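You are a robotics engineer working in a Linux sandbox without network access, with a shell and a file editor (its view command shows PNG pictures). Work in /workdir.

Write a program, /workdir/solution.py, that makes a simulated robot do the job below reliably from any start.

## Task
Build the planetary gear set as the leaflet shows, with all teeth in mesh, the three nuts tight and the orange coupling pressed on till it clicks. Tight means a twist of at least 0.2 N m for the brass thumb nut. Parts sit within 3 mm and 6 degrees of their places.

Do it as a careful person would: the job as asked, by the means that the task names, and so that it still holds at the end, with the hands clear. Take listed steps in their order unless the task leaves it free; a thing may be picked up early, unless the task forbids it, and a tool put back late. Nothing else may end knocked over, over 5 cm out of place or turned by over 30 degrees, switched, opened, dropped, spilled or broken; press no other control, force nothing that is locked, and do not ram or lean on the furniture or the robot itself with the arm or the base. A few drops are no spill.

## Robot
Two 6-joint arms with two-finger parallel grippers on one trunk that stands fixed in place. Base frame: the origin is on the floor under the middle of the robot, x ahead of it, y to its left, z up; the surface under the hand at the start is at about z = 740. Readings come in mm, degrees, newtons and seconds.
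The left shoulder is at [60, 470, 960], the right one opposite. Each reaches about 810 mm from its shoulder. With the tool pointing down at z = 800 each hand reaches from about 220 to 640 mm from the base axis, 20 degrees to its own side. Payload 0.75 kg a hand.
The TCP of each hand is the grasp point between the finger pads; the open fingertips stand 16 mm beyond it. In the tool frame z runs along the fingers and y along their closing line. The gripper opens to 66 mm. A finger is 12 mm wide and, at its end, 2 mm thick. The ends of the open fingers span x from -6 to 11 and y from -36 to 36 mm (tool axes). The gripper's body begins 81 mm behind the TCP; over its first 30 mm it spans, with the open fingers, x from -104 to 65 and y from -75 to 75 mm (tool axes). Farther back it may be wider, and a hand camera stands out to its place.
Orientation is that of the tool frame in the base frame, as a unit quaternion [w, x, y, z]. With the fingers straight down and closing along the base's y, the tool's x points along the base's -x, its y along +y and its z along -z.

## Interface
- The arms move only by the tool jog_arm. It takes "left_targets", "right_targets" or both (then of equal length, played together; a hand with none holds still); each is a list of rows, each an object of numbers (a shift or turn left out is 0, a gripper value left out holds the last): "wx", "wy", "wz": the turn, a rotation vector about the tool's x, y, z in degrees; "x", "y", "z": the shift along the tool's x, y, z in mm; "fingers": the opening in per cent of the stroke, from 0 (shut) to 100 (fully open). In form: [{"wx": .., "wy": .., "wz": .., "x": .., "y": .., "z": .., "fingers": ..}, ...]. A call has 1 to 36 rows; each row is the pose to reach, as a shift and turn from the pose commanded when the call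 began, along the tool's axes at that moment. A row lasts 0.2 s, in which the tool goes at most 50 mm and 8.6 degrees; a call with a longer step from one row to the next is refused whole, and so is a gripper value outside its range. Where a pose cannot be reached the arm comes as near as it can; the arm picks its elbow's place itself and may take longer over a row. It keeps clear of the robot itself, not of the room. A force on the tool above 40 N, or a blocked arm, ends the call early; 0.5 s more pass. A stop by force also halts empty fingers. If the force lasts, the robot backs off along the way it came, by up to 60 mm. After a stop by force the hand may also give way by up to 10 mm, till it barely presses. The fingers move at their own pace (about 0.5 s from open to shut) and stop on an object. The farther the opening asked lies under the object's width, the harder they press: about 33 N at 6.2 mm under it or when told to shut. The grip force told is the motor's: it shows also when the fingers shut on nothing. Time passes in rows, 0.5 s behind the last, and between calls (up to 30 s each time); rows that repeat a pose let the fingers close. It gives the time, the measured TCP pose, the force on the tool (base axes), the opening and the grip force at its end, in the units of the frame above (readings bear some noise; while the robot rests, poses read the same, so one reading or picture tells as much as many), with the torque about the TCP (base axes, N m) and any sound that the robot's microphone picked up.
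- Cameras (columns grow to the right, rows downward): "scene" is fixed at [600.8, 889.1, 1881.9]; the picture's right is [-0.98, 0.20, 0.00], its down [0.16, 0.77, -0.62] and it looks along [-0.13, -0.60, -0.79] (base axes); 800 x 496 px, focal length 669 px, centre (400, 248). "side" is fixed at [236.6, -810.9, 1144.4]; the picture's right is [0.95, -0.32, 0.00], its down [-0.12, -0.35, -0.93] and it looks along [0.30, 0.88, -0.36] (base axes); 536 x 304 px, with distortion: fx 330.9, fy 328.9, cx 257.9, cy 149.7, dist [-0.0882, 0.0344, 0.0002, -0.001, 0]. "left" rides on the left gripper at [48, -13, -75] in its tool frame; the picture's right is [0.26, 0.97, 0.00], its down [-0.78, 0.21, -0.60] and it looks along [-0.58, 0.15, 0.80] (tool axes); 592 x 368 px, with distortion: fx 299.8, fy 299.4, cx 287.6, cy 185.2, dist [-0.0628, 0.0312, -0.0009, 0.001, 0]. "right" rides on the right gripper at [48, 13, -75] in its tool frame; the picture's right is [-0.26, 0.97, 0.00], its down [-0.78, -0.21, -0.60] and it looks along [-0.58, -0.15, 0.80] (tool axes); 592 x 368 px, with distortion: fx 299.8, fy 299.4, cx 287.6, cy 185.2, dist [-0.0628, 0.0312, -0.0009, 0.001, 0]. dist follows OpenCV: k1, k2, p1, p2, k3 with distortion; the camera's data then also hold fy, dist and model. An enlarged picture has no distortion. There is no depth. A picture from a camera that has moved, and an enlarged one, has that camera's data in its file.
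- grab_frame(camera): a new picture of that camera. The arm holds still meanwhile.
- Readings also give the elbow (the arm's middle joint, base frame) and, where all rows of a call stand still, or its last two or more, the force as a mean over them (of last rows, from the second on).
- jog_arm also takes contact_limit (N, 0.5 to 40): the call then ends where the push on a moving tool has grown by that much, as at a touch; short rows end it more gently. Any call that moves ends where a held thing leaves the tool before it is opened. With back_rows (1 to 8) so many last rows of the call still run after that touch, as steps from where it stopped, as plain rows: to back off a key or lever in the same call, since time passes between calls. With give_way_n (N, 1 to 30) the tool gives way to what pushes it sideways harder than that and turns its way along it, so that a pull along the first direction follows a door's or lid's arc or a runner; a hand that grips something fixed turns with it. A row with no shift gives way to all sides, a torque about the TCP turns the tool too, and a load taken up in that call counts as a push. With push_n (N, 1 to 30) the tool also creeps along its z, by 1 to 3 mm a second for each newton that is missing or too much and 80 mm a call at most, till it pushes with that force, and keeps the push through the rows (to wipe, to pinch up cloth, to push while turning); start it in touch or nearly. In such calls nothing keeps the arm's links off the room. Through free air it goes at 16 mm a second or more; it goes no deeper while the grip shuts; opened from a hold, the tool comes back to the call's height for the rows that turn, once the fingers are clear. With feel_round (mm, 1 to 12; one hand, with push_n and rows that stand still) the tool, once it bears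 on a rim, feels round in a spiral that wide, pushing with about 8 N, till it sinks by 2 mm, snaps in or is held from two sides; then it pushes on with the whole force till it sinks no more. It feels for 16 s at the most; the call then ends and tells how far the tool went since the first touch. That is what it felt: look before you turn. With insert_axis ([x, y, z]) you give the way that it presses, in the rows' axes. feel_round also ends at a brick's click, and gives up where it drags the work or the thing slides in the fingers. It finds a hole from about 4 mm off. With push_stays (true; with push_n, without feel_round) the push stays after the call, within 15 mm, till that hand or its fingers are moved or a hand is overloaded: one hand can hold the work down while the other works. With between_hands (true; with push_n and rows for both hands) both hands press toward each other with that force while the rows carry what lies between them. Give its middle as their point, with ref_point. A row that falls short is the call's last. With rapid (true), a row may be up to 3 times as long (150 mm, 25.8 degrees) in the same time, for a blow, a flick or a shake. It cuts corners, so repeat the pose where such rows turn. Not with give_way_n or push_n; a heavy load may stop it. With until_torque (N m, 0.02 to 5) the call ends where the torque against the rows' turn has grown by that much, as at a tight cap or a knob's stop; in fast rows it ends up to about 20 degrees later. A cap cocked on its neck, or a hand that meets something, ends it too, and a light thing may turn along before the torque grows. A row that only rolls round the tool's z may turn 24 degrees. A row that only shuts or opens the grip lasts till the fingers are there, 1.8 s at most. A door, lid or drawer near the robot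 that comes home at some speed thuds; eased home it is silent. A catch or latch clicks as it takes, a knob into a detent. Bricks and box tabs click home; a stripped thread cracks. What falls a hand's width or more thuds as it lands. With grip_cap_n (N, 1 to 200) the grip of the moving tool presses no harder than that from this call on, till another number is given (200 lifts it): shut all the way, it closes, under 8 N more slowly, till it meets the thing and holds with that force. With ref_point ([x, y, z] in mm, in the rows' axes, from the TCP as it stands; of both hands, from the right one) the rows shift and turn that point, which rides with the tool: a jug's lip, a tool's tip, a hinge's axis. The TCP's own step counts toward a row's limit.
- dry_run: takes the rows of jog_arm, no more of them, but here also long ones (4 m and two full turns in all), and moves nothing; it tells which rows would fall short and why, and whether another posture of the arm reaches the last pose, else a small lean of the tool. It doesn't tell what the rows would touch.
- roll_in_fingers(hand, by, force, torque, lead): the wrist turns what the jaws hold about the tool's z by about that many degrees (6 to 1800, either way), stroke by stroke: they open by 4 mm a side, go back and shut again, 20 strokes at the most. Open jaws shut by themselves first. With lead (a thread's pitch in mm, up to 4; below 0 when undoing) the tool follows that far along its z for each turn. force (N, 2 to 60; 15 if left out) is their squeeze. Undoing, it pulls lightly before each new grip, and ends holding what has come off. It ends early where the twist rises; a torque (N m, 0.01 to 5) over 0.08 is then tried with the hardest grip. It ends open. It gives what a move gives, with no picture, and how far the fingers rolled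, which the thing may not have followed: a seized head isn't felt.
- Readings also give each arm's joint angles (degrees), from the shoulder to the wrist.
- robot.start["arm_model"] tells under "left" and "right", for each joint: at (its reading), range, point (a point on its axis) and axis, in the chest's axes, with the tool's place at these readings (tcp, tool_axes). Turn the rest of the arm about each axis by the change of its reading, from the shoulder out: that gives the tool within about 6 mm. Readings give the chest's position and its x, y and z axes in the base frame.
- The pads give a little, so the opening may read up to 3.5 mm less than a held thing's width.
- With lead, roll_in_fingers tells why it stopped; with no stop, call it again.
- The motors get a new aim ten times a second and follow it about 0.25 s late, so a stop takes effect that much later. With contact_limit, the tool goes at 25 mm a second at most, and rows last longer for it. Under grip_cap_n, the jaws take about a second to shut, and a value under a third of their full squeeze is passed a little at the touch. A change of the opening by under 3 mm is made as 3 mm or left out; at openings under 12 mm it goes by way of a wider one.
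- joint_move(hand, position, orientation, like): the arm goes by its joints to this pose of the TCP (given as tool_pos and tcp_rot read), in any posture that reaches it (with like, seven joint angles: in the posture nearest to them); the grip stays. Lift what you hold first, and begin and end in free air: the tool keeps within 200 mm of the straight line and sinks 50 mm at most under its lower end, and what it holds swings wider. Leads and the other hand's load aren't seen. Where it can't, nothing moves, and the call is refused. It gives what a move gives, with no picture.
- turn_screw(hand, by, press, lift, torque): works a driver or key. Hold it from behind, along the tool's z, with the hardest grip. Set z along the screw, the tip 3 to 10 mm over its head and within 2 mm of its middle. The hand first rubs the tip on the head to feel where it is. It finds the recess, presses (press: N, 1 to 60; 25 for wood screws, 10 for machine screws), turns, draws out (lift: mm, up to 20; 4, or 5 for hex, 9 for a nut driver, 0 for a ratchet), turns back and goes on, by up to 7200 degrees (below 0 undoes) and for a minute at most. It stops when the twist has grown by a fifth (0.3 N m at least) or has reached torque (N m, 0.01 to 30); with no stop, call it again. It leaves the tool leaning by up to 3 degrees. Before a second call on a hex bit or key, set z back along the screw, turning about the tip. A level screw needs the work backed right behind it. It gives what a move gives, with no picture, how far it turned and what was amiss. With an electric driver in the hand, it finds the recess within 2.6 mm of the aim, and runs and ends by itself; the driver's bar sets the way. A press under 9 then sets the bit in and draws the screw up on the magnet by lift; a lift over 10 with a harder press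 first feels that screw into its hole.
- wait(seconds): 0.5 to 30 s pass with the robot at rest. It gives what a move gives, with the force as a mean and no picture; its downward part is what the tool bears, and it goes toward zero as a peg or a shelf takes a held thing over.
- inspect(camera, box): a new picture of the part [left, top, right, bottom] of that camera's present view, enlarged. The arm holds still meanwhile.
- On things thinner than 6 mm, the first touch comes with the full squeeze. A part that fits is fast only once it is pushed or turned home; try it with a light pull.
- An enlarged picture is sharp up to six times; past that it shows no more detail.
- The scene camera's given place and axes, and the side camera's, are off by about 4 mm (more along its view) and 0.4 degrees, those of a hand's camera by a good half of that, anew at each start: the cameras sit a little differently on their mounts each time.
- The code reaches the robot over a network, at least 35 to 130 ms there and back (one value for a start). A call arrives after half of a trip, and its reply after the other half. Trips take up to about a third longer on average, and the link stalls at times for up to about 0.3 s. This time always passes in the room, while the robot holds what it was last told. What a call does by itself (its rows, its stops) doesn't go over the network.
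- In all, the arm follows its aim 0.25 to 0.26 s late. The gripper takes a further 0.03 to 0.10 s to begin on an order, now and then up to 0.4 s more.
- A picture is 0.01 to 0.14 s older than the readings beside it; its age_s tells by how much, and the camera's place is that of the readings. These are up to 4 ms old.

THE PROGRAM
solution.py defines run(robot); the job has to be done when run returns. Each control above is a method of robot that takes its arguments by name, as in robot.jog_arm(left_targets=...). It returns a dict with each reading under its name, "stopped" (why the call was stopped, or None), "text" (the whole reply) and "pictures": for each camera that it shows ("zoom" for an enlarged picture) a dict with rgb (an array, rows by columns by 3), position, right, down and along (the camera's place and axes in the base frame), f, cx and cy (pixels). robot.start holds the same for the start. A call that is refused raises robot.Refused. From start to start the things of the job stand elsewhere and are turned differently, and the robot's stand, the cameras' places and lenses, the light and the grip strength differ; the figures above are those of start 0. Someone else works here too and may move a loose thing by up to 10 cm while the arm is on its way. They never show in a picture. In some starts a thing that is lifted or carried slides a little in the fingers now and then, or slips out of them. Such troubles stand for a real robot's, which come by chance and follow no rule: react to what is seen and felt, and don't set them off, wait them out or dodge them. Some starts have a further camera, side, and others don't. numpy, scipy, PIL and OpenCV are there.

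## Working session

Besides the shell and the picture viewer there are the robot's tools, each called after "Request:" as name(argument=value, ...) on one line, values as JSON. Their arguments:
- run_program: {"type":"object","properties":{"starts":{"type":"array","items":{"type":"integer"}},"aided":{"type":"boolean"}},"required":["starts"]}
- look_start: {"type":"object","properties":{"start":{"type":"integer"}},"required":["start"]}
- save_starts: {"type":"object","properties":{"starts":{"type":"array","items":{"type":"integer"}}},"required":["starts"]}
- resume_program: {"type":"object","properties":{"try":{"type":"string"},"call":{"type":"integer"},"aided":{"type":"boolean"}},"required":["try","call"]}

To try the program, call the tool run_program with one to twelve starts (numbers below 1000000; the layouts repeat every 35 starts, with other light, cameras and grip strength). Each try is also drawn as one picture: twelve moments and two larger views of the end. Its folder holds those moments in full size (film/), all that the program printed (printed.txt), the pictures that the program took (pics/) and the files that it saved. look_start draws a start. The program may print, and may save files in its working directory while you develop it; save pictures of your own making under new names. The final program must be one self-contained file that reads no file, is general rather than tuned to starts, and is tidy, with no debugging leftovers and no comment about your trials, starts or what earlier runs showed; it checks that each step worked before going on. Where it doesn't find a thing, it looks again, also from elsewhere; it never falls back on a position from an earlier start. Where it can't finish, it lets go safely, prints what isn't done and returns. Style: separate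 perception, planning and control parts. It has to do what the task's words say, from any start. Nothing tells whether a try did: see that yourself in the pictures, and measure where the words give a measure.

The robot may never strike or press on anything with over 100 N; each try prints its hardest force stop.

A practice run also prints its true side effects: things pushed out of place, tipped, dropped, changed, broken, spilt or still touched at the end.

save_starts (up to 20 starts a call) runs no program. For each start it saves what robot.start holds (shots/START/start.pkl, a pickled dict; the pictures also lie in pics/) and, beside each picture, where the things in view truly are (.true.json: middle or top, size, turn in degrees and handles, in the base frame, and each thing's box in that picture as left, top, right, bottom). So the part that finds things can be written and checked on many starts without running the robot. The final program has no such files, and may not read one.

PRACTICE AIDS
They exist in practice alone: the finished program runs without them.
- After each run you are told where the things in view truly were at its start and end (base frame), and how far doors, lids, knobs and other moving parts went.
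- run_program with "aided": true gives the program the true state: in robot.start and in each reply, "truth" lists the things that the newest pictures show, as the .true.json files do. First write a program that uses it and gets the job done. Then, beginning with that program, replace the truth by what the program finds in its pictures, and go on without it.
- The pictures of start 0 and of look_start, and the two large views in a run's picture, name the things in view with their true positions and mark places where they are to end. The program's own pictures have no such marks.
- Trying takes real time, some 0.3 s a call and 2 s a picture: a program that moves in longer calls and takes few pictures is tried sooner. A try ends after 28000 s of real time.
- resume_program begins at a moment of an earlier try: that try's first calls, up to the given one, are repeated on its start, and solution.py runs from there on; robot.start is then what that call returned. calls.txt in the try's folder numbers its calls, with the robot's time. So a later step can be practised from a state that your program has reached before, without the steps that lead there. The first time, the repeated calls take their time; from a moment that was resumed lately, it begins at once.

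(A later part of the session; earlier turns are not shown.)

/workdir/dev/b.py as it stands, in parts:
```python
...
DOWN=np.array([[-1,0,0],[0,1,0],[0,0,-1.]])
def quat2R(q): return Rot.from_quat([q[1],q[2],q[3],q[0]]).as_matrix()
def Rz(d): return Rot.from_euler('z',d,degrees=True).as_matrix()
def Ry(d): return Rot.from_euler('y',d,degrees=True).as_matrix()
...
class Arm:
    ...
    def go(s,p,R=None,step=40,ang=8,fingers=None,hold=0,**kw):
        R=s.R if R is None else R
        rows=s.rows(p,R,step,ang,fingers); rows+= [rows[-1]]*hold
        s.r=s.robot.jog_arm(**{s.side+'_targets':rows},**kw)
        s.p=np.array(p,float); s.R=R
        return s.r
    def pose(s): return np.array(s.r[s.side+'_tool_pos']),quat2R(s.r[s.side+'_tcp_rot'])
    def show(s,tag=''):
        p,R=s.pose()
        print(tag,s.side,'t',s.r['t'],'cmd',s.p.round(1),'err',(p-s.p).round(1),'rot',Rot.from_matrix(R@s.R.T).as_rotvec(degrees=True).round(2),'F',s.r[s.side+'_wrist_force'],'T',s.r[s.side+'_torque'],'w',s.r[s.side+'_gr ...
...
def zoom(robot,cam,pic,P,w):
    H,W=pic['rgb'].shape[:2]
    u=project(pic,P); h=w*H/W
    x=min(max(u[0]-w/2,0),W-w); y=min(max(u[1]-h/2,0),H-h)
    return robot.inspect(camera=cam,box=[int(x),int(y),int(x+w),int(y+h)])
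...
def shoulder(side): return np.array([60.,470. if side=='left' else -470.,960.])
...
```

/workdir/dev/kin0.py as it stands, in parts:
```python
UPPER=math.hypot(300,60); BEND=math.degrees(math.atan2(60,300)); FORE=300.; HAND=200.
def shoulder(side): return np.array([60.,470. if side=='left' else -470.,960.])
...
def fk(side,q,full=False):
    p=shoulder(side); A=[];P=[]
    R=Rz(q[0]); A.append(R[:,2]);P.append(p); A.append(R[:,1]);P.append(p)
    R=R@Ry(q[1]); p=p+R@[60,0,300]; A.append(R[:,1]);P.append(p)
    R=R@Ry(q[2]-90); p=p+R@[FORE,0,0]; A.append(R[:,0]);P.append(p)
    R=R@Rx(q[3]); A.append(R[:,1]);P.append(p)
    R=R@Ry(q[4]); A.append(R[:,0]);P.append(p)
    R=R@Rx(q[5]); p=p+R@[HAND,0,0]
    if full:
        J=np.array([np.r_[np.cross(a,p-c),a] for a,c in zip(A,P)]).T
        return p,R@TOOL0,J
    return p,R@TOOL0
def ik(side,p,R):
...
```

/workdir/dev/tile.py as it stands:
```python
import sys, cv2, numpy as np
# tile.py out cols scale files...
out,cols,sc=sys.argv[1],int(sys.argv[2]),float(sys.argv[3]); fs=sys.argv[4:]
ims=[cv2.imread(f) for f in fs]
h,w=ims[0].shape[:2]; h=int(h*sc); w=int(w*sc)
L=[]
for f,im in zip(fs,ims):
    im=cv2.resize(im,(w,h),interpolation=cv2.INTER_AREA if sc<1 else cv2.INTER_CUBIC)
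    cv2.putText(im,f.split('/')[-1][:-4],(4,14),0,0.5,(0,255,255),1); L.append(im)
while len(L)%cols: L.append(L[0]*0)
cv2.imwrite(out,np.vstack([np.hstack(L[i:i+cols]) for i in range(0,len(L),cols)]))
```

```bash
cd /workdir; ls -l --time-style=full-iso runs/008_start*/{solution.py,log.pkl} | cut -c30-; python3 -c "import matplotlib; print(matplotlib.__version__)"; pip list 2>/dev/null | head -40; which gcc g++ cc; sed -i 's/HAND=200\./HAND=199.73/; s/UPPER=math.hypot(300,60); BEND=math.degrees(math.atan2(60,300))/UPPER=math.hypot(300,59.55); BEND=math.degrees(math.atan2(59.55,300))/; s/\[60,0,300\]/[59.55,0,300]/' dev/kin0.py; cat dev/base0.py dev/kin0.py > dev/b.py; cd dev; cat > t.py <<'E'
from b import *
import pickle
np.set_printoptions(linewidth=200,suppress=True,precision=2)
log=pickle.load(open('../runs/008_start0/log.pkl','rb'))
for i,(side,qc,r) in enumerate(log[:62]):
    p=np.array(r[side+'_tool_pos']);R=quat2R(r[side+'_tcp_rot'])
    q=ik(side,p,R); _,_,J=fk(side,q,True); J=J.copy(); J[:3]/=1000
    tau=J.T@np.r_[r[side+'_wrist_force'],r[side+'_torque']]
    if i==0: q0=qc
    print(i,r['t'],qc-q0,q-q0,tau)
E
python3 t.py
```

```text
11 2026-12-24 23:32:46.723383325 +0000 runs/008_start0/log.pkl
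40 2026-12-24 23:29:59.114333016 +0000 runs/008_start0/solution.py
11 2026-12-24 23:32:49.564007591 +0000 runs/008_start3/log.pkl
40 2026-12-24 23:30:00.285448486 +0000 runs/008_start3/solution.py
0 2.3 [0. 0. 0. 0. 0. 0.] [ 0.01  0.44  0.14 -0.03  0.14  0.23] [-0.13 -1.45 -0.55  0.    0.41 -0.02]
1 3.1 [0.15 0.15 0.15 0.3  0.3  0.3 ] [0.05 0.48 0.28 0.11 0.26 0.21] [-0.37 -1.54 -1.04 -0.22  0.08 -0.03]
2 4.0 [0.3 0.3 0.3 0.6 0.6 0.6] [0.17 0.75 0.34 0.57 0.45 0.53] [-0.02 -0.86 -0.18 -0.07  0.05 -0.03]
3 4.8 [0.45 0.45 0.45 0.9  0.9  0.9 ] [0.3  0.85 0.58 0.86 0.7  0.7 ] [-0.39 -0.85  0.21 -0.23  0.39 -0.02]
4 5.6 [0.6 0.6 0.6 1.2 1.2 1.2] [0.59 0.91 0.85 0.87 0.72 1.09] [-0.15 -1.47 -0.84 -0.06 -0.1  -0.01]
5 6.4 [0.75 0.75 0.75 1.5  1.5  1.5 ] [0.64 1.09 0.98 1.33 0.93 1.58] [ 0.33 -1.07 -0.32  0.03  0.05 -0.07]
6 7.3 [0.9 0.9 0.9 1.8 1.8 1.8] [0.71 1.11 1.45 1.76 1.07 1.63] [ 0.19 -0.86 -0.03  0.02  0.18 -0.05]
7 8.1 [1.05 1.05 1.05 2.1  2.1  2.1 ] [0.97 1.44 1.33 1.99 2.01 2.07] [-0.3  -0.33  1.05 -0.21  0.76 -0.02]
8 9.0 [1.2 1.2 1.2 2.4 2.4 2.4] [1.24 1.57 1.44 2.05 2.01 2.32] [-0.31 -0.79  0.11 -0.18  0.27  0.02]
9 9.8 [1.35 1.35 1.35 2.7  2.7  2.7 ] [1.2  1.76 1.58 2.48 2.3  2.52] [-0.62 -1.17 -0.84 -0.33 -0.17 -0.06]
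10 10.6 [1.5 1.5 1.5 3.  3.  3. ] [1.34 1.73 1.84 2.84 2.53 2.63] [-0.15 -1.35 -0.58 -0.1  -0.   -0.01]
11 11.4 [1.35 1.35 1.35 2.7  2.7  2.7 ] [1.34 1.85 1.76 2.66 2.69 2.74] [-0.45  0.37  2.18 -0.16  1.39 -0.02]
12 12.3 [1.2 1.2 1.2 2.4 2.4 2.4] [1.35 1.81 1.77 2.3  2.61 2.63] [0.51 0.32 2.14 0.22 1.58 0.  ]
13 13.1 [1.05 1.05 1.05 2.1  2.1  2.1 ] [1.22 1.84 1.56 2.15 2.4  2.04] [0.37 0.46 2.32 0.22 1.58 0.02]
14 13.9 [0.9 0.9 0.9 1.8 1.8 1.8] [1.01 1.88 1.21 1.9  2.27 1.93] [-0.12  0.76  2.27 -0.04  1.55  0.04]
15 14.7 [0.75 0.75 0.75 1.5  1.5  1.5 ] [0.9  1.85 1.21 1.66 1.5  1.49] [-0.11  0.51  0.56  0.01  0.38  0.  ]
16 15.6 [0.6 0.6 0.6 1.2 1.2 1.2] [0.75 1.83 1.02 1.11 1.42 1.41] [0.21 0.99 1.54 0.14 0.89 0.01]
17 16.5 [0.45 0.45 0.45 0.9  0.9  0.9 ] [0.66 1.79 0.99 0.75 1.01 1.09] [0.35 1.1  1.35 0.17 0.71 0.  ]
18 17.3 [0.3 0.3 0.3 0.6 0.6 0.6] [0.51 1.84 0.77 0.55 1.   0.91] [-0.15  1.11  1.2   0.04  0.57  0.04]
19 18.2 [0.15 0.15 0.15 0.3  0.3  0.3 ] [0.28 1.79 0.64 0.52 0.56 0.64] [-0.04  1.64  1.32  0.06  0.41  0.04]
20 19.0 [0. 0. 0. 0. 0. 0.] [ 0.21  1.8   0.36 -0.05 -0.1   0.18] [ 0.48  0.9  -1.89  0.32 -1.67  0.05]
21 19.8 [-0.15 -0.15 -0.15 -0.3  -0.3  -0.3 ] [ 0.1   1.69  0.42 -0.24 -0.24  0.03] [0.02 1.99 1.25 0.1  0.06 0.06]
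22 20.7 [-0.3 -0.3 -0.3 -0.6 -0.6 -0.6] [-0.21  1.7   0.23 -0.4  -0.34 -0.84] [ 0.06  1.82  0.08  0.12 -0.54  0.01]
23 21.5 [-0.45 -0.45 -0.45 -0.9  -0.9  -0.9 ] [-0.17  1.74  0.09 -1.09 -0.5  -0.67] [ 0.31  2.32  0.85  0.21 -0.19  0.04]
24 22.3 [-0.6 -0.6 -0.6 -1.2 -1.2 -1.2] [-0.3   1.57  0.13 -1.22 -1.03 -0.86] [ 0.26  1.82  0.48  0.14 -0.24  0.01]
25 23.1 [-0.75 -0.75 -0.75 -1.5  -1.5  -1.5 ] [-0.56  1.49 -0.18 -1.38 -1.21 -1.05] [ 0.09  2.27  0.5   0.12 -0.43  0.04]
26 23.9 [-0.9 -0.9 -0.9 -1.8 -1.8 -1.8] [-0.85  1.26 -0.29 -1.61 -1.57 -1.73] [ 0.33  1.9   0.44  0.15 -0.39  0.04]
27 24.7 [-1.05 -1.05 -1.05 -2.1  -2.1  -2.1 ] [-0.85  1.23 -0.73 -2.08 -1.54 -2.06] [ 0.12  2.31  0.03  0.11 -0.86  0.01]
28 25.6 [-1.2 -1.2 -1.2 -2.4 -2.4 -2.4] [-1.01  0.95 -0.79 -2.17 -2.22 -2.15] [-0.04  1.63 -0.81  0.09 -1.21  0.05]
29 26.4 [-1.35 -1.35 -1.35 -2.7  -2.7  -2.7 ] [-1.17  0.85 -0.87 -2.57 -2.34 -2.52] [ 0.46  1.74 -0.17  0.26 -0.69  0.03]
30 27.2 [-1.5 -1.5 -1.5 -3.  -3.  -3. ] [-1.27  0.72 -1.13 -2.99 -2.49 -2.61] [ 0.5   1.7   0.46  0.27 -0.27  0.04]
31 28.1 [-1.35 -1.35 -1.35 -2.7  -2.7  -2.7 ] [-1.33  0.61 -1.2  -2.67 -2.69 -2.79] [-0.21  0.35 -2.29 -0.13 -1.8   0.01]
32 28.9 [-1.2 -1.2 -1.2 -2.4 -2.4 -2.4] [-1.29  0.58 -1.16 -2.58 -2.66 -2.28] [-0.13  0.18 -1.98 -0.15 -1.72 -0.04]
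33 29.7 [-1.05 -1.05 -1.05 -2.1  -2.1  -2.1 ] [-1.16  0.6  -0.91 -2.5  -2.5  -2.06] [ 0.04 -0.11 -2.48 -0.1  -2.    0.01]
34 30.5 [-0.9 -0.9 -0.9 -1.8 -1.8 -1.8] [-1.1   0.54 -0.73 -1.88 -1.9  -2.15] [-0.05  0.82  0.13 -0.11 -0.41 -0.03]
35 31.3 [-0.75 -0.75 -0.75 -1.5  -1.5  -1.5 ] [-0.83  0.51 -0.55 -1.84 -1.88 -1.38] [-0.37 -0.15 -2.29 -0.21 -1.83 -0.02]
36 32.2 [-0.6 -0.6 -0.6 -1.2 -1.2 -1.2] [-0.68  0.52 -0.16 -1.34 -1.59 -1.2 ] [-0.27 -0.09 -0.48 -0.16 -0.48 -0.03]
37 33.1 [-0.45 -0.45 -0.45 -0.9  -0.9  -0.9 ] [-0.64  0.57 -0.25 -0.92 -1.27 -1.07] [-0.08 -0.43 -1.37 -0.11 -1.03 -0.03]
38 33.9 [-0.3 -0.3 -0.3 -0.6 -0.6 -0.6] [-0.48  0.49 -0.11 -0.79 -1.04 -0.49] [-0.09 -0.74 -1.49 -0.1  -0.93 -0.03]
39 34.7 [-0.15 -0.15 -0.15 -0.3  -0.3  -0.3 ] [-0.35  0.55  0.08 -0.23 -0.71 -0.42] [-0.53 -0.97 -1.66 -0.32 -1.02 -0.04]
40 35.6 [0. 0. 0. 0. 0. 0.] [ 0.02  0.52  0.31 -0.06 -0.36 -0.12] [ 0.19  0.2   0.76  0.05  0.29 -0.01]
41 37.0 [ 0.06 -0.07  0.32  0.1  -0.54  0.36] [ 0.04  0.58  0.47  0.29 -0.45  0.13] [ 0.42 -1.4  -1.22  0.07 -0.13 -0.04]
42 39.6 [ 0.06 -0.07  0.32  0.1  -0.54  0.36] [ 0.04  0.56  0.6   0.29 -0.57  0.14] [ 0.06 -1.35 -1.46 -0.02 -0.38 -0.04]
43 40.5 [ 0.47 -0.35 -0.63 -0.62  0.04 -2.33] [ 0.39  0.55  0.46 -0.5  -0.46 -1.9 ] [0.12 1.79 2.41 0.08 0.88 0.01]
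44 41.3 [-0.62 -0.37 -0.27 -0.32  0.41  1.04] [-0.51  0.6   0.29 -0.46 -0.07  0.99] [ 0.12  0.29 -0.33  0.04 -0.55  0.02]
45 42.7 [ 2.05 -1.    0.53  2.71  0.28 -2.23] [ 2.05  0.61  0.86  2.6  -0.05 -2.14] [-0.22 -0.24 -2.78 -0.09 -2.01 -0.04]
46 44.2 [-0.69  0.33 -1.51 -0.63 -0.48  1.62] [-0.91  0.84 -0.87 -0.52 -0.64  1.34] [ 0.27  0.2   1.39  0.13  1.16 -0.01]
47 45.0 [ 0.09 -0.16 -0.03  0.39  0.75 -0.63] [-0.03  0.83  0.07  0.41  0.35 -0.49] [-0.43 -0.57 -1.59 -0.16 -1.11  0.06]
48 45.8 [ 0.34  0.2   0.07 -0.16  0.73  0.98] [0.18 0.88 0.12 0.14 0.64 0.95] [-0.15 -0.36 -0.03 -0.03 -0.   -0.02]
49 46.7 [ 0.66  0.18 -0.6  -0.    0.66 -1.29] [ 0.55  0.81 -0.03  0.09  0.6  -0.98] [-0.28  1.25  3.22 -0.14  1.7   0.  ]
50 47.5 [ 0.64  1.04 -1.78 -1.99 -1.31 -3.51] [ 0.57  1.46 -1.08 -1.6  -0.99 -3.63] [-0.09  0.5   2.75  0.1   2.02  0.07]
51 50.1 [ 0.64  1.04 -1.78 -1.99 -1.31 -3.51] [ 0.59  1.5  -1.21 -1.95 -1.03 -3.44] [ 0.02 -0.04  1.43  0.09  1.27  0.01]
52 51.0 [-0.25  0.16 -0.13  1.58  1.32  0.63] [ 0.03  1.59 -0.05  1.12  0.93  0.69] [-0.06  0.45 -1.56 -0.06 -1.55  0.02]
53 52.4 [ 0.03  0.34  0.5  -0.62  1.82 -1.32] [ 0.03  1.59  0.45 -0.25  1.69 -1.23] [ 0.28 -0.38 -1.86  0.21 -1.42  0.06]
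54 53.8 [ 0.23  0.01  0.5   0.09 -0.32 -0.19] [ 0.11  1.54  0.71 -0.03  0.07 -0.19] [ 0.27  0.29 -0.33 -0.01 -0.27 -0.06]
55 54.8 [-1.92  0.95  0.87  3.88 -2.26  5.07] [-1.8   1.58  0.91  3.56 -2.09  5.09] [-0.11 -1.7  -1.62 -0.09 -0.31 -0.04]
56 56.4 [ 0.79 -0.22 -0.37  0.25  1.03  0.16] [0.84 1.54 0.14 0.15 0.93 0.38] [-0.12  1.66  0.63  0.06 -0.41  0.06]
57 57.3 [-0.67 -0.7   0.25  0.99 -0.16 -1.07] [-0.57  1.53  0.19  0.68  0.13 -0.62] [ 0.17  0.42 -2.73  0.01 -2.08  0.02]
58 58.2 [-0.32 -0.18  0.16 -1.13  0.19 -0.29] [-0.58  1.47  0.3  -0.74  0.3  -0.61] [-0.23  0.78  0.36 -0.01 -0.23 -0.  ]
59 59.1 [-0.04  0.1   0.35 -0.76  1.42  0.73] [-0.37  1.47  0.4  -0.72  1.19  0.6 ] [ 0.03  0.12 -0.67  0.06 -0.75  0.02]
60 61.7 [-0.04  0.1   0.35 -0.76  1.42  0.73] [-0.19  1.41  0.47 -0.79  1.39  0.67] [-0.36  0.08 -0.68 -0.09 -0.74  0.01]
61 62.5 [ 0.29  0.2   0.21  0.04 -0.71 -0.07] [ 0.13  1.39  0.51 -0.07 -0.45 -0.11] [ 0.55  0.13 -0.65  0.13 -0.36 -0.03]Traceback (most recent call last):
  File "<string>", line 1, in <module>
    import matplotlib; print(matplotlib.__version__)
    ^^^^^^^^^^^^^^^^^
ModuleNotFoundError: No module named 'matplotlib'
which: no gcc in (/usr/local/sbin:/usr/local/bin:/usr/sbin:/usr/bin:/sbin:/bin)
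which: no g++ in (/usr/local/sbin:/usr/local/bin:/usr/sbin:/usr/bin:/sbin:/bin)
which: no cc in (/usr/local/sbin:/usr/local/bin:/usr/sbin:/usr/bin:/sbin:/bin)
```

```bash
cd /workdir; cat >> dev/base0.py <<'E'
import pickle,time
def R2quat(R):
    x,y,z,w=Rot.from_matrix(R).as_quat(); return [float(w),float(x),float(y),float(z)]
def jmove(A,P,R):
    A.r=A.robot.joint_move(hand=A.side,position=[float(v) for v in P],orientation=R2quat(R)); A.p=np.array(P,float); A.R=R
E
cat dev/base0.py dev/kin0.py > dev/b.py; cat dev/b.py > solution.py; cat >> solution.py <<'E'
def run(robot):
    A=Arm(robot,'left')
    H=np.array([489,44.]); d=np.array([math.cos(math.radians(148)),math.sin(math.radians(148))])
    g=H+47*d; R=Rz(58)@DOWN
    jmove(A,[*g,900],R); A.show()
    for i in range(6):
        A.r=robot.wait(seconds=1); print(A.r['left_tool_pos'],A.r['left_joint angles'],A.r['left_wrist_force'])
        robot.inspect(camera='left',box=[250,60,350,122])
    A.go([*g,850],fingers=60); robot.grab_frame(camera='left')
    A.go([*g,785],step=15); A.show(); robot.grab_frame(camera='left')
    A.go(A.p,fingers=0,hold=4); A.show();robot.grab_frame(camera='left')
    for k in range(4):
        A.go(A.p+[-15,0,0],step=5); A.show()
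    for k in range(4):
        A.go(A.p+[0,0,8],step=4); A.show()
    r=robot.grab_frame(camera='side'); zoom(robot,'side',r['pictures']['side'],[430,44,780],90)
    A.go(A.p+[0,0,-30],step=4); A.show()
    A.go(A.p,fingers=60,hold=3); A.go(A.p+[0,0,120]); A.show()
    robot.grab_frame(camera='scene')
E
```

```text
(no output)
```

Request:
run_program(starts=[0])

```text
start 0: the program ran to its end; ended at 31 s after 33 calls; force stops 1, the hardest at 40 N; side effects: none; picture: runs/009_start0/film.png
truly, at the start (base frame, mm): gear housing middle [489.0, 44.0, 790.0], turned -92.0 degrees; large bearing middle [431.0, 230.0, 746.0], turned -111.0 degrees; planet carrier middle [472.0, 442.0, 762.0], turned 176.0 degrees; planet pin middle [543.0, 169.0, 756.0], turned -72.0 degrees; bronze bush middle [491.0, 276.0, 749.0], turned 170.0 degrees; planet gear middle [297.0, 392.0, 748.0], turned -13.0 degrees; planet pin middle [671.0, 353.0, 756.0], turned -100.0 degrees; bronze bush middle [373.0, 359.0, 749.0], turned -44.0 degrees; planet gear middle [324.0, -14.0, 748.0], turned -109.0 degrees; planet pin middle [438.0, 351.0, 756.0], turned 20.0 degrees; bronze bush middle [477.0, 369.0, 749.0], turned 54.0 degrees; planet gear middle [404.0, 308.0, 748.0], turned 176.0 degrees; ring gear middle [522.0, -142.0, 749.0], turned 6.0 degrees; sun gear shaft middle [278.0, 331.0, 775.0], turned 134.0 degrees; carrier top middle [599.0, -301.0, 745.0], turned 168.0 degrees; housing cover middle [318.0, -160.0, 756.0], turned -86.0 degrees
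truly, at the end (base frame, mm): gear housing middle [458.0, 63.0, 790.0], turned -90.0 degrees; large bearing middle [431.0, 230.0, 746.0], turned -111.0 degrees; planet carrier middle [472.0, 442.0, 762.0], turned 176.0 degrees; planet pin middle [543.0, 169.0, 756.0], turned -72.0 degrees; bronze bush middle [491.0, 276.0, 749.0], turned 170.0 degrees; planet gear middle [297.0, 392.0, 748.0], turned -13.0 degrees; planet pin middle [671.0, 353.0, 756.0], turned -100.0 degrees; bronze bush middle [373.0, 359.0, 749.0], turned -44.0 degrees; planet gear middle [324.0, -14.0, 748.0], turned -109.0 degrees; planet pin middle [438.0, 351.0, 756.0], turned 20.0 degrees; bronze bush middle [477.0, 369.0, 749.0], turned 54.0 degrees; planet gear middle [404.0, 308.0, 748.0], turned 176.0 degrees; ring gear middle [522.0, -142.0, 749.0], turned 6.0 degrees; sun gear shaft middle [278.0, 331.0, 775.0], turned 134.0 degrees; carrier top middle [599.0, -301.0, 745.0], turned 168.0 degrees; housing cover middle [318.0, -160.0, 756.0], turned -86.0 degrees
 left t 1.5 cmd [449.1  68.9 900. ] err [-3.5  2.2 -8.2] rot [ 1.09  0.87 -0.36] F [-8.8, 10.5, -0.1] T [0.1, 0.16, -0.01] w 65.9 None
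[445.6, 70.6, 891.9] [46.0, 47.4, 0.0, 47.9, 0.1, 86.0, 103.7] [-9.5, 8.9, -0.2]
[445.7, 70.5, 891.8] [46.0, 47.4, 0.0, 47.9, 0.1, 86.0, 103.7] [-7.8, 8.3, -0.3]
[445.8, 70.5, 891.8] [46.0, 47.4, 0.0, 47.8, 0.1, 86.0, 103.7] [-6.8, 7.5, -0.3]
[445.9, 70.4, 891.7] [46.0, 47.5, 0.0, 47.8, 0.1, 86.0, 103.7] [-5.8, 7.4, 0.1]
[446.0, 70.4, 891.7] [46.0, 47.5, 0.0, 47.8, 0.1, 86.0, 103.7] [-6.8, 5.6, 0.2]
[446.1, 70.4, 891.6] [45.9, 47.5, 0.0, 47.7, 0.1, 86.0, 103.7] [-5.3, 6.3, 0.2]
 left t 14.7 cmd [449.1  68.9 785. ] err [-1.8 -0.1  2.8] rot [ 0.45  0.38 -0.26] F [0.0, 1.5, 13.5] T [0.04, 0.02, 0.0] w 39.0 None
 left t 15.8 cmd [449.1  68.9 785. ] err [-3.3  0.4  2.9] rot [ 0.65  0.49 -0.26] F [-5.8, 4.9, 1.1] T [-0.14, -0.42, -0.02] w 9.9 stopped in row 1 (left hand): the force on the tool passed its limit at 40 N (the readings are from after the stop); the commanded pose is now the measured one
 left t 17.2 cmd [434.1  68.9 785. ] err [11.   1.   2.9] rot [-0.74 -0.8   0.31] F [20.5, -19.2, -3.4] T [0.12, 0.12, -0.05] w 11.2 None
 left t 18.9 cmd [419.1  68.9 785. ] err [20.3  5.   4.1] rot [-0.95 -1.84  1.08] F [26.0, -21.4, -7.3] T [0.04, 0.07, -0.08] w 12.8 None
 left t 20.2 cmd [404.1  68.9 785. ] err [28.6  9.   5.7] rot [-1.14 -2.2   1.65] F [29.6, -22.6, -6.4] T [0.17, 0.09, -0.07] w 13.1 None
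 left t 21.5 cmd [389.1  68.9 785. ] err [35.1 13.   7.4] rot [-1.23 -2.51  2.41] F [28.1, -18.6, -6.3] T [0.08, 0.01, -0.13] w 12.8 None
 left t 22.5 cmd [389.1  68.9 793. ] err [31.8 14.8  0.5] rot [-0.48 -1.97  2.41] F [26.5, -17.1, -10.1] T [-0.21, -0.24, -0.1] w 12.5 None
 left t 23.5 cmd [389.1  68.9 801. ] err [27.8 15.9 -5.3] rot [ 0.11 -1.38  2.26] F [24.5, -14.8, -12.7] T [-0.19, -0.25, -0.1] w 12.5 None
 left t 24.5 cmd [389.1  68.9 809. ] err [23.9 16.7 -9.5] rot [ 0.6  -0.85  2.16] F [21.5, -12.5, -14.8] T [-0.22, -0.21, -0.03] w 12.2 None
 left t 25.5 cmd [389.1  68.9 817. ] err [ 22.2  16.  -10.3] rot [ 0.64 -0.69  2.26] F [18.0, -10.4, -14.4] T [-0.26, -0.24, -0.01] w 12.2 None
 left t 28.0 cmd [389.1  68.9 787. ] err [20.4 10.7 16.5] rot [-0.4  -1.4   2.41] F [4.6, 1.7, 6.6] T [0.2, 0.23, 0.12] w 10.6 None
 left t 30.9 cmd [389.1  68.9 907. ] err [ -4.6   1.4 -10.6] rot [ 1.38  1.29 -0.1 ] F [1.0, -2.7, -4.6] T [-0.17, -0.11, 0.03] w 39.7 None
```

```bash
cd /workdir; ls runs/009_start0/pics/*.png | xargs -n1 basename | tr '\n' ' '; python3 dev/tile.py v/a.png 3 0.9 $(ls runs/009_start0/pics/0[0-9][0-9]_left.png | tail -3) $(ls runs/009_start0/pics/*zoom.png | sed -n '1p;$p') $(ls runs/009_start0/pics/*scene.png | tail -1)
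python3 - <<'E'
import cv2,glob,json,numpy as np
fs=sorted(glob.glob('runs/009_start0/pics/*zoom.png'))[:6]
a=cv2.imread(fs[0],0).astype(np.float32)
for f in fs:
    b=cv2.imread(f,0).astype(np.float32); j=json.load(open(f[:-4]+'.json'))
    w=np.eye(2,3,dtype=np.float32); cv2.findTransformECC(a,b,w,cv2.MOTION_TRANSLATION)
    print(w[:,2],j['position'],j['along'],j['f'],j['cx'],j['cy'])
E
```

```text
000_left.png 000_right.png 000_scene.png 000_side.png 003_zoom.png 005_zoom.png 008_zoom.png 010_zoom.png 012_zoom.png 015_zoom.png 017_left.png 019_left.png 021_left.png 032_side.png 033_zoom.png 038_scene.png [4.9303477e-09 1.6036099e-08] [431.7, 22.1, 965.6] [0.1646, 0.583, -0.7956] 1755.8 222.8 743.4
[1.647135  0.6463126] [431.9, 22.0, 965.6] [0.1646, 0.5828, -0.7957] 1755.8 222.8 743.4
[3.0127409 1.1830401] [432.0, 22.0, 965.6] [0.1646, 0.5827, -0.7958] 1755.8 222.8 743.4
[4.216156  1.6732818] [432.1, 22.0, 965.5] [0.1645, 0.5825, -0.7959] 1755.8 222.8 743.4
[5.261836  2.1202168] [432.2, 21.9, 965.4] [0.1645, 0.5825, -0.796] 1755.8 222.8 743.4
[6.0879955 2.4586458] [432.2, 21.7, 965.1] [0.1644, 0.5824, -0.7961] 1755.8 222.8 743.4
```

View /workdir/v/a.png

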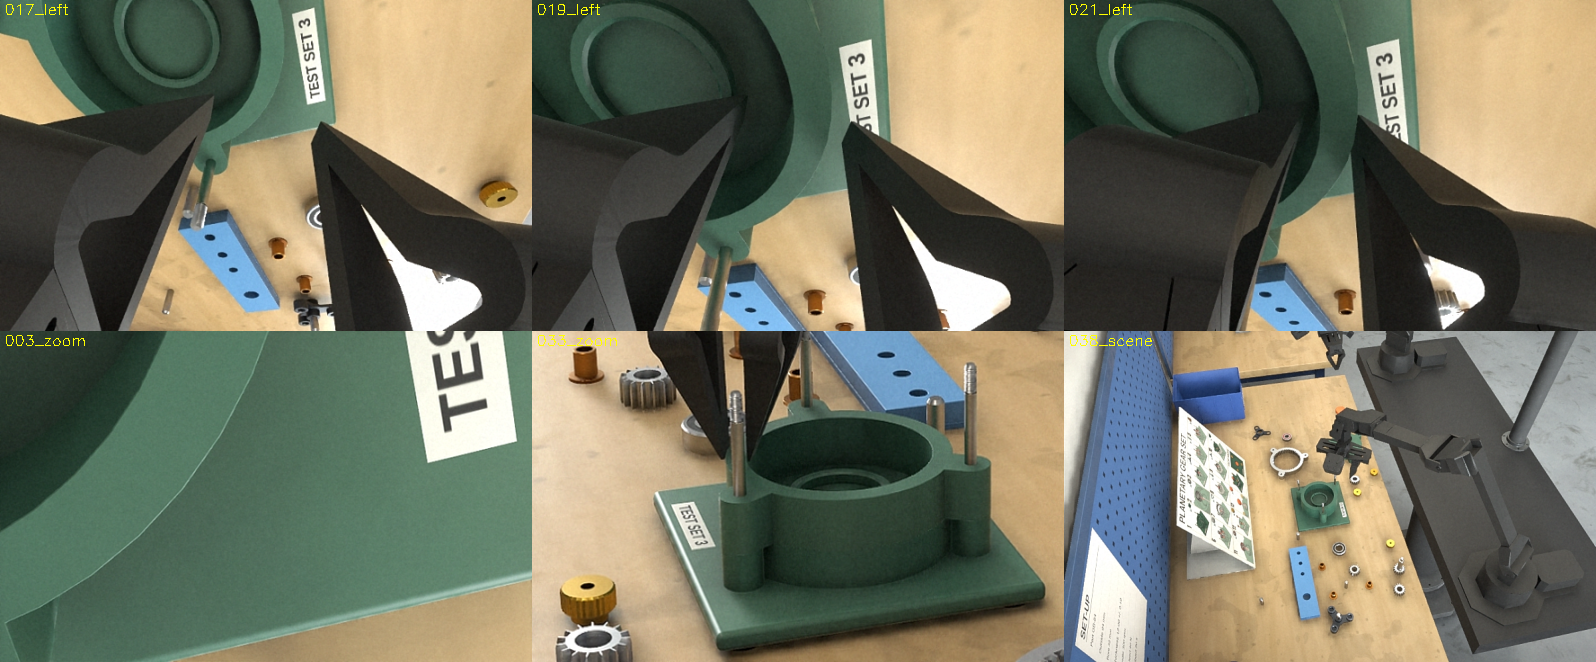

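```bash
cd /workdir; cat > dev/plan_view.py <<'E'
import json,cv2,numpy as np,pickle,sys
sys.path.insert(0,'dev')
S=0.42
X0,X1,Y0,Y1=150,850,-650,750
def topview(i):
    s=pickle.load(open(f'shots/{i}/start.pkl','rb')); p=s['pictures']['scene']
    xs=X1-np.arange(int((X1-X0)*S))/S; ys=Y1-np.arange(int((Y1-Y0)*S))/S
    X,Y=np.meshgrid(xs,ys,indexing='ij'); d=np.stack([X,Y,np.full_like(X,745)],-1)-p['position']
    z=d@p['along']; u=d@p['right']/z*p['f']+p['cx']; v=d@p['down']/z*p['f']+p['cy']
    im=cv2.remap(p['rgb'][:,:,::-1],u.astype(np.float32),v.astype(np.float32),cv2.INTER_LINEAR)
    px=lambda x,y:(int((Y1-y)*S),int((X1-x)*S))
    for t in json.load(open(f'shots/{i}/pics/000_scene.true.json'))['things']:
        cv2.circle(im,px(*t['centre'][:2]),int(max(t['size'][:2])/2*S)+2,(255,0,255),1)
    for y in (470,-470): cv2.circle(im,px(60,y),int(590*S),(0,255,255),1)
    cv2.putText(im,str(i),(5,20),0,0.7,(0,0,255),2)
    return im
L=[topview(i) for i in map(int,sys.argv[1:])]
cv2.imwrite('v/a.png',np.vstack([np.hstack(L[k:k+3]) for k in range(0,len(L),3)]))
E
python3 dev/plan_view.py 0 1 2 3 5 7 9 16 17 18 26 27 29 32 24
python3 - <<'E'
import json,numpy as np,collections
D=collections.defaultdict(list)
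for i in range(35):
    T=json.load(open(f'shots/{i}/pics/000_scene.true.json'))['things']
    for t in T:
        c=np.array(t['centre'][:2]); D[t['name']].append((int(min(np.hypot(*(c-[60,470])),np.hypot(*(c-[60,-470])))),i))
        if t['tilt'] or t['foot_top_z'][0]!=740: print(i,t['name'],t['centre'],t['tilt'],t['foot_top_z'])
for k,v in D.items(): print(k,sum(d>595 for d,_ in v),len(v),sorted(v)[-5:],sorted(v)[:2])
E
```

```text
2 planet carrier [593.0, 297.0, 764.0] 10 [737.0, 792.0]
13 planet carrier [638.0, 389.0, 765.0] 13 [733.0, 796.0]
16 planet carrier [548.0, 226.0, 767.0] 0 [745.0, 789.0]
23 planet carrier [613.0, 346.0, 762.0] 7 [735.0, 790.0]
25 planet carrier [535.0, 348.0, 763.0] 9 [733.0, 792.0]
34 planet pin [548.0, 384.0, 760.0] 0 [744.0, 777.0]
gear housing 17 35 [(647, 5), (659, 27), (677, 32), (682, 18), (685, 3)] [(511, 9), (524, 1)]
large bearing 2 35 [(501, 26), (512, 25), (523, 8), (645, 6), (673, 15)] [(282, 19), (302, 13)]
planet carrier 14 35 [(663, 3), (706, 26), (709, 8), (720, 27), (736, 18)] [(246, 7), (278, 21)]
planet pin 26 105 [(690, 10), (723, 27), (724, 10), (727, 23), (731, 3)] [(275, 25), (282, 2)]
bronze bush 17 105 [(661, 6), (668, 11), (684, 15), (704, 15), (717, 28)] [(251, 29), (254, 12)]
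planet gear 6 105 [(608, 16), (614, 5), (621, 2), (622, 25), (628, 26)] [(224, 1), (226, 2)]
ring gear 14 35 [(647, 9), (652, 20), (655, 33), (674, 13), (693, 15)] [(442, 17), (475, 25)]
sun gear shaft 2 35 [(554, 26), (555, 34), (559, 18), (695, 17), (703, 25)] [(233, 1), (258, 0)]
carrier top 11 35 [(702, 4), (703, 27), (708, 3), (715, 9), (724, 33)] [(267, 31), (269, 29)]
housing cover 0 35 [(508, 18), (508, 29), (510, 20), (524, 15), (536, 9)] [(325, 25), (339, 26)]
```

View /workdir/v/a.png

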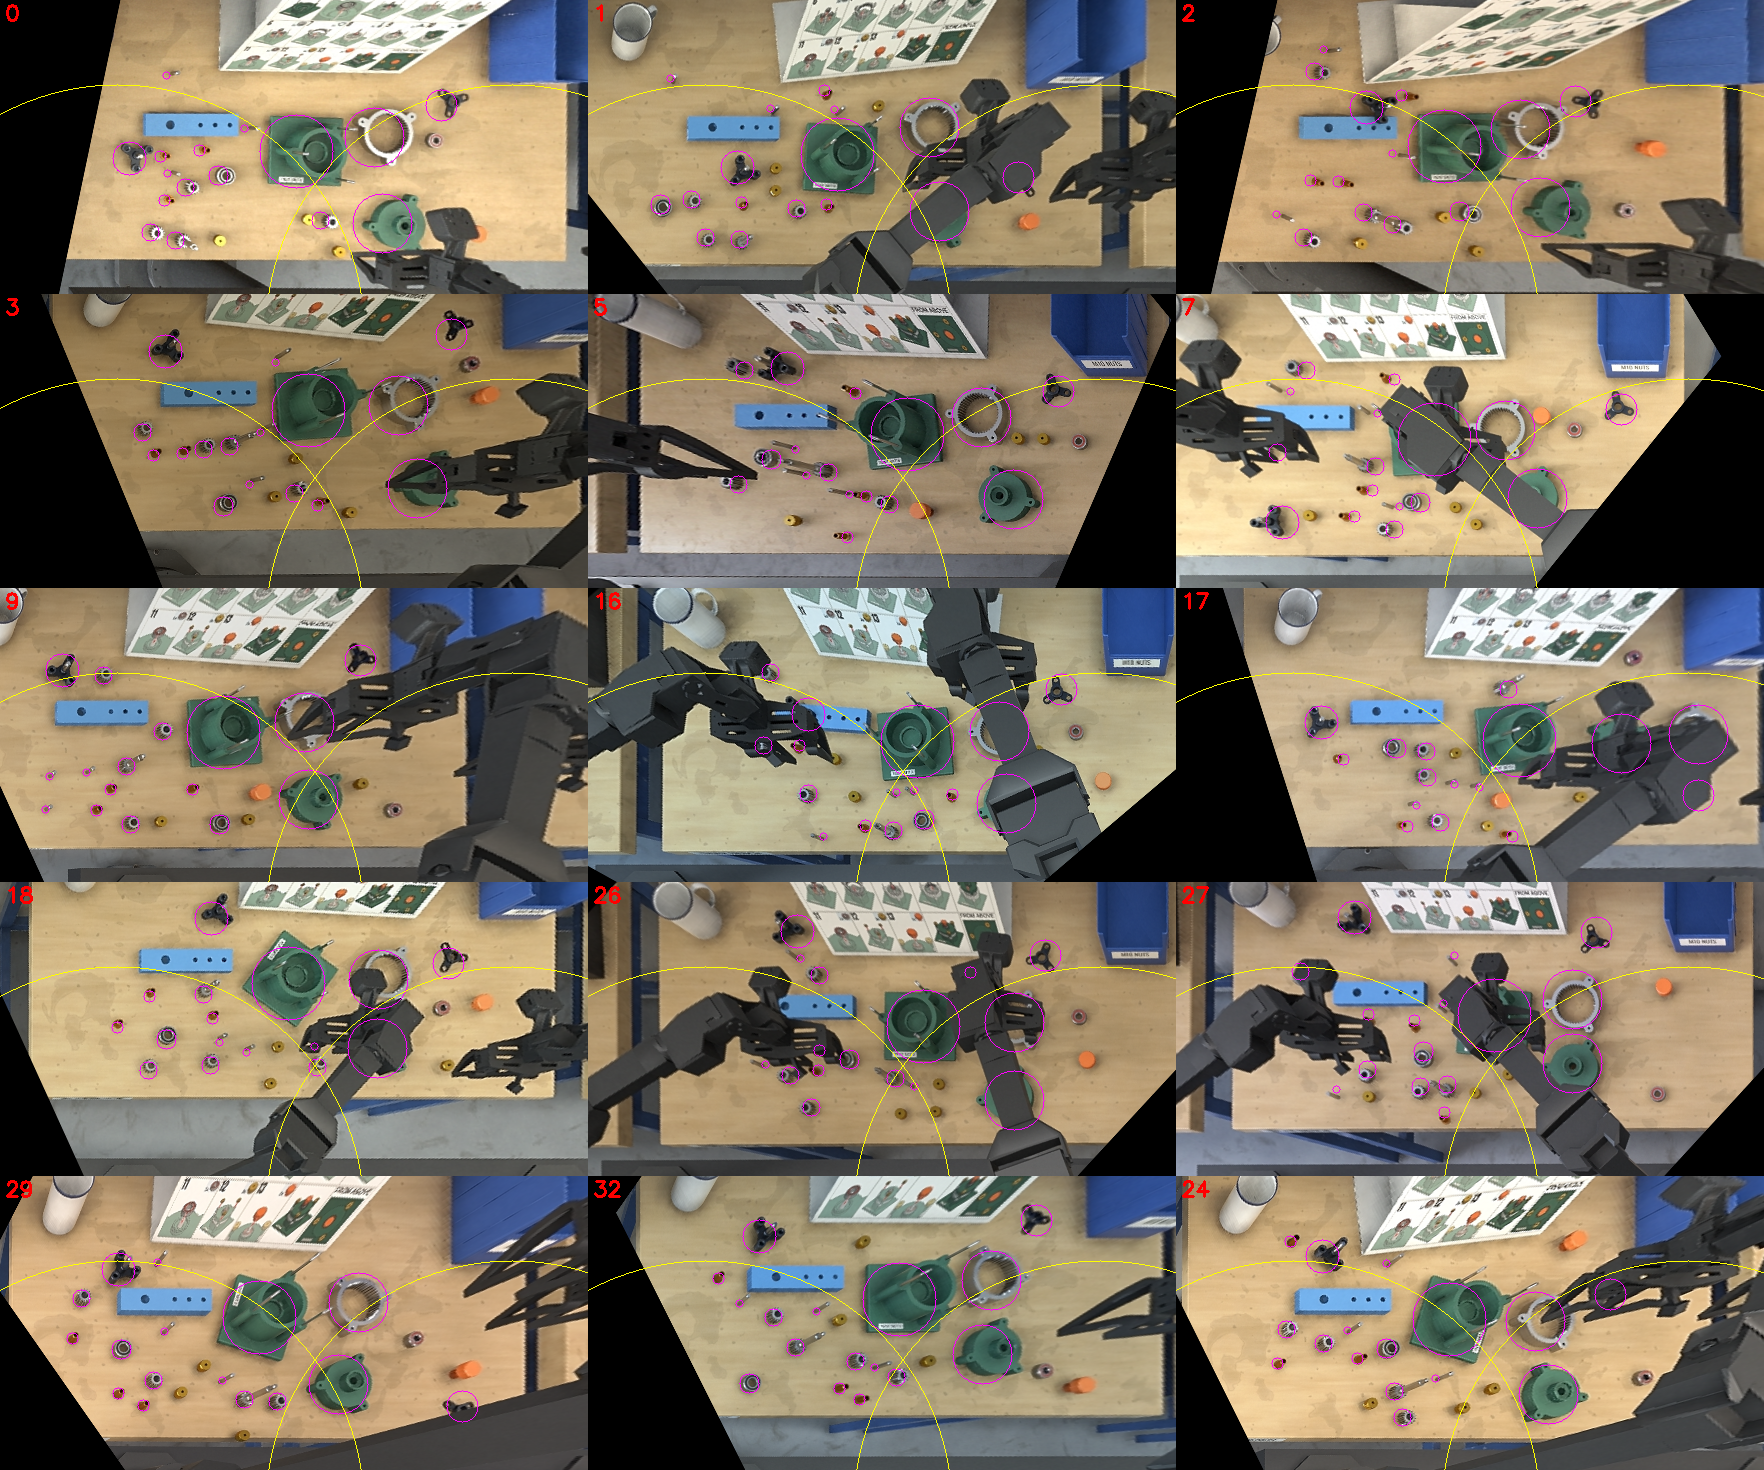

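```bash
cd /workdir; cat dev/b.py > solution.py; cat >> solution.py <<'E'
def campose(side,p,R):
    s=1 if side=='left' else -1
    C=np.array([[0.26*s,0.97,0],[-0.78,0.21*s,-0.6],[-0.58,0.15*s,0.8]]).T
    return p+R@[48,-13*s,-75],R@C
def run(robot):
    rng=np.random.default_rng(1)
    H=np.array([t['centre'] for t in robot.start['truth'] if t['name']=='gear housing'][0]); H[2]=785
    log=[]
    arms={s:Arm(robot,s) for s in ('left','right')}
    def park(A):
        sg=1 if A.side=='left' else -1
        jmove(A,[300,sg*480,1050],DOWN)
    park(arms['left']); park(arms['right'])
    r=robot.grab_frame(camera='scene'); zoom(robot,'scene',r['pictures']['scene'],H,150)
    r=robot.grab_frame(camera='side'); zoom(robot,'side',r['pictures']['side'],H,100)
    for side,A in arms.items():
        sg=1 if side=='left' else -1; n=0
        while n<26:
            near=n<12
            p=H+[rng.uniform(-130,30),sg*rng.uniform(-30,130),rng.uniform(100,170)] if near else np.array([rng.uniform(250,560),sg*rng.uniform(50,560),rng.uniform(880,1000)])
            sh=shoulder(side); az=math.degrees(math.atan2(p[1]-sh[1],p[0]-sh[0]))
            R=Rz(az+rng.uniform(-20,20))@Ry(-rng.uniform(-5,35))@Rz(rng.uniform(-130,130))@DOWN
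            q=ik(side,p,R)
            if q is None or q[2]<25 or abs(q[5])>150 or abs(q[4])>104 or q[4]<15: continue
            if (p+R@[-104,0,-90])[2]<900 or (p+R@[-104,0,-90])[0]>640: continue
            c,C=campose(side,p,R); v=C.T@(H-c); u=v[:2]/v[2]*300+[288,185]; rad=75/v[2]*300
            if v[2]<50 or not(230<u[0]<345 and rad*0.6<u[1]<(120 if near else 260)): continue
            jmove(A,p,R); A.r=robot.wait(seconds=0.5)
            w=min(max(rad*4.2,100),590)
            r=zoom(robot,side,dict(position=c,right=C[:,0],down=C[:,1],along=C[:,2],f=300.,cx=288.,cy=185.,rgb=np.zeros((368,592))),H,w)
            log.append(dict(side=side,p=p,R=R,read={k:v for k,v in A.r.items() if k not in('pictures','text','truth')},pic=r['pictures']['zoom']))
            n+=1
        park(A)
    print(list(r))
    pickle.dump(log,open('log.pkl','wb'))
    A=arms['left']; d=shoulder('left')[:2]-H[:2]; d/=np.linalg.norm(d); az=math.degrees(math.atan2(-d[1],-d[0]))
    R=Rz(az)@Ry(-22)@DOWN
    jmove(A,[*(H[:2]+d*5),890],R); A.go([*(H[:2]+d*5),788],step=12,fingers=0); A.show()
    for k in range(7):
        A.go(A.p+[*(d*20),0],step=4); A.show()
        if A.r['stopped']: A.p,A.R=A.pose()
    r=robot.grab_frame(camera='side'); zoom(robot,'side',r['pictures']['side'],H+[*(d*70),0],120)
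    A.p,A.R=A.pose(); jmove(A,A.p-[*(d*12),0],A.R); A.go(A.p+[0,0,110]); park(A)
    robot.grab_frame(camera='scene')
E
```

```text
(no output)
```

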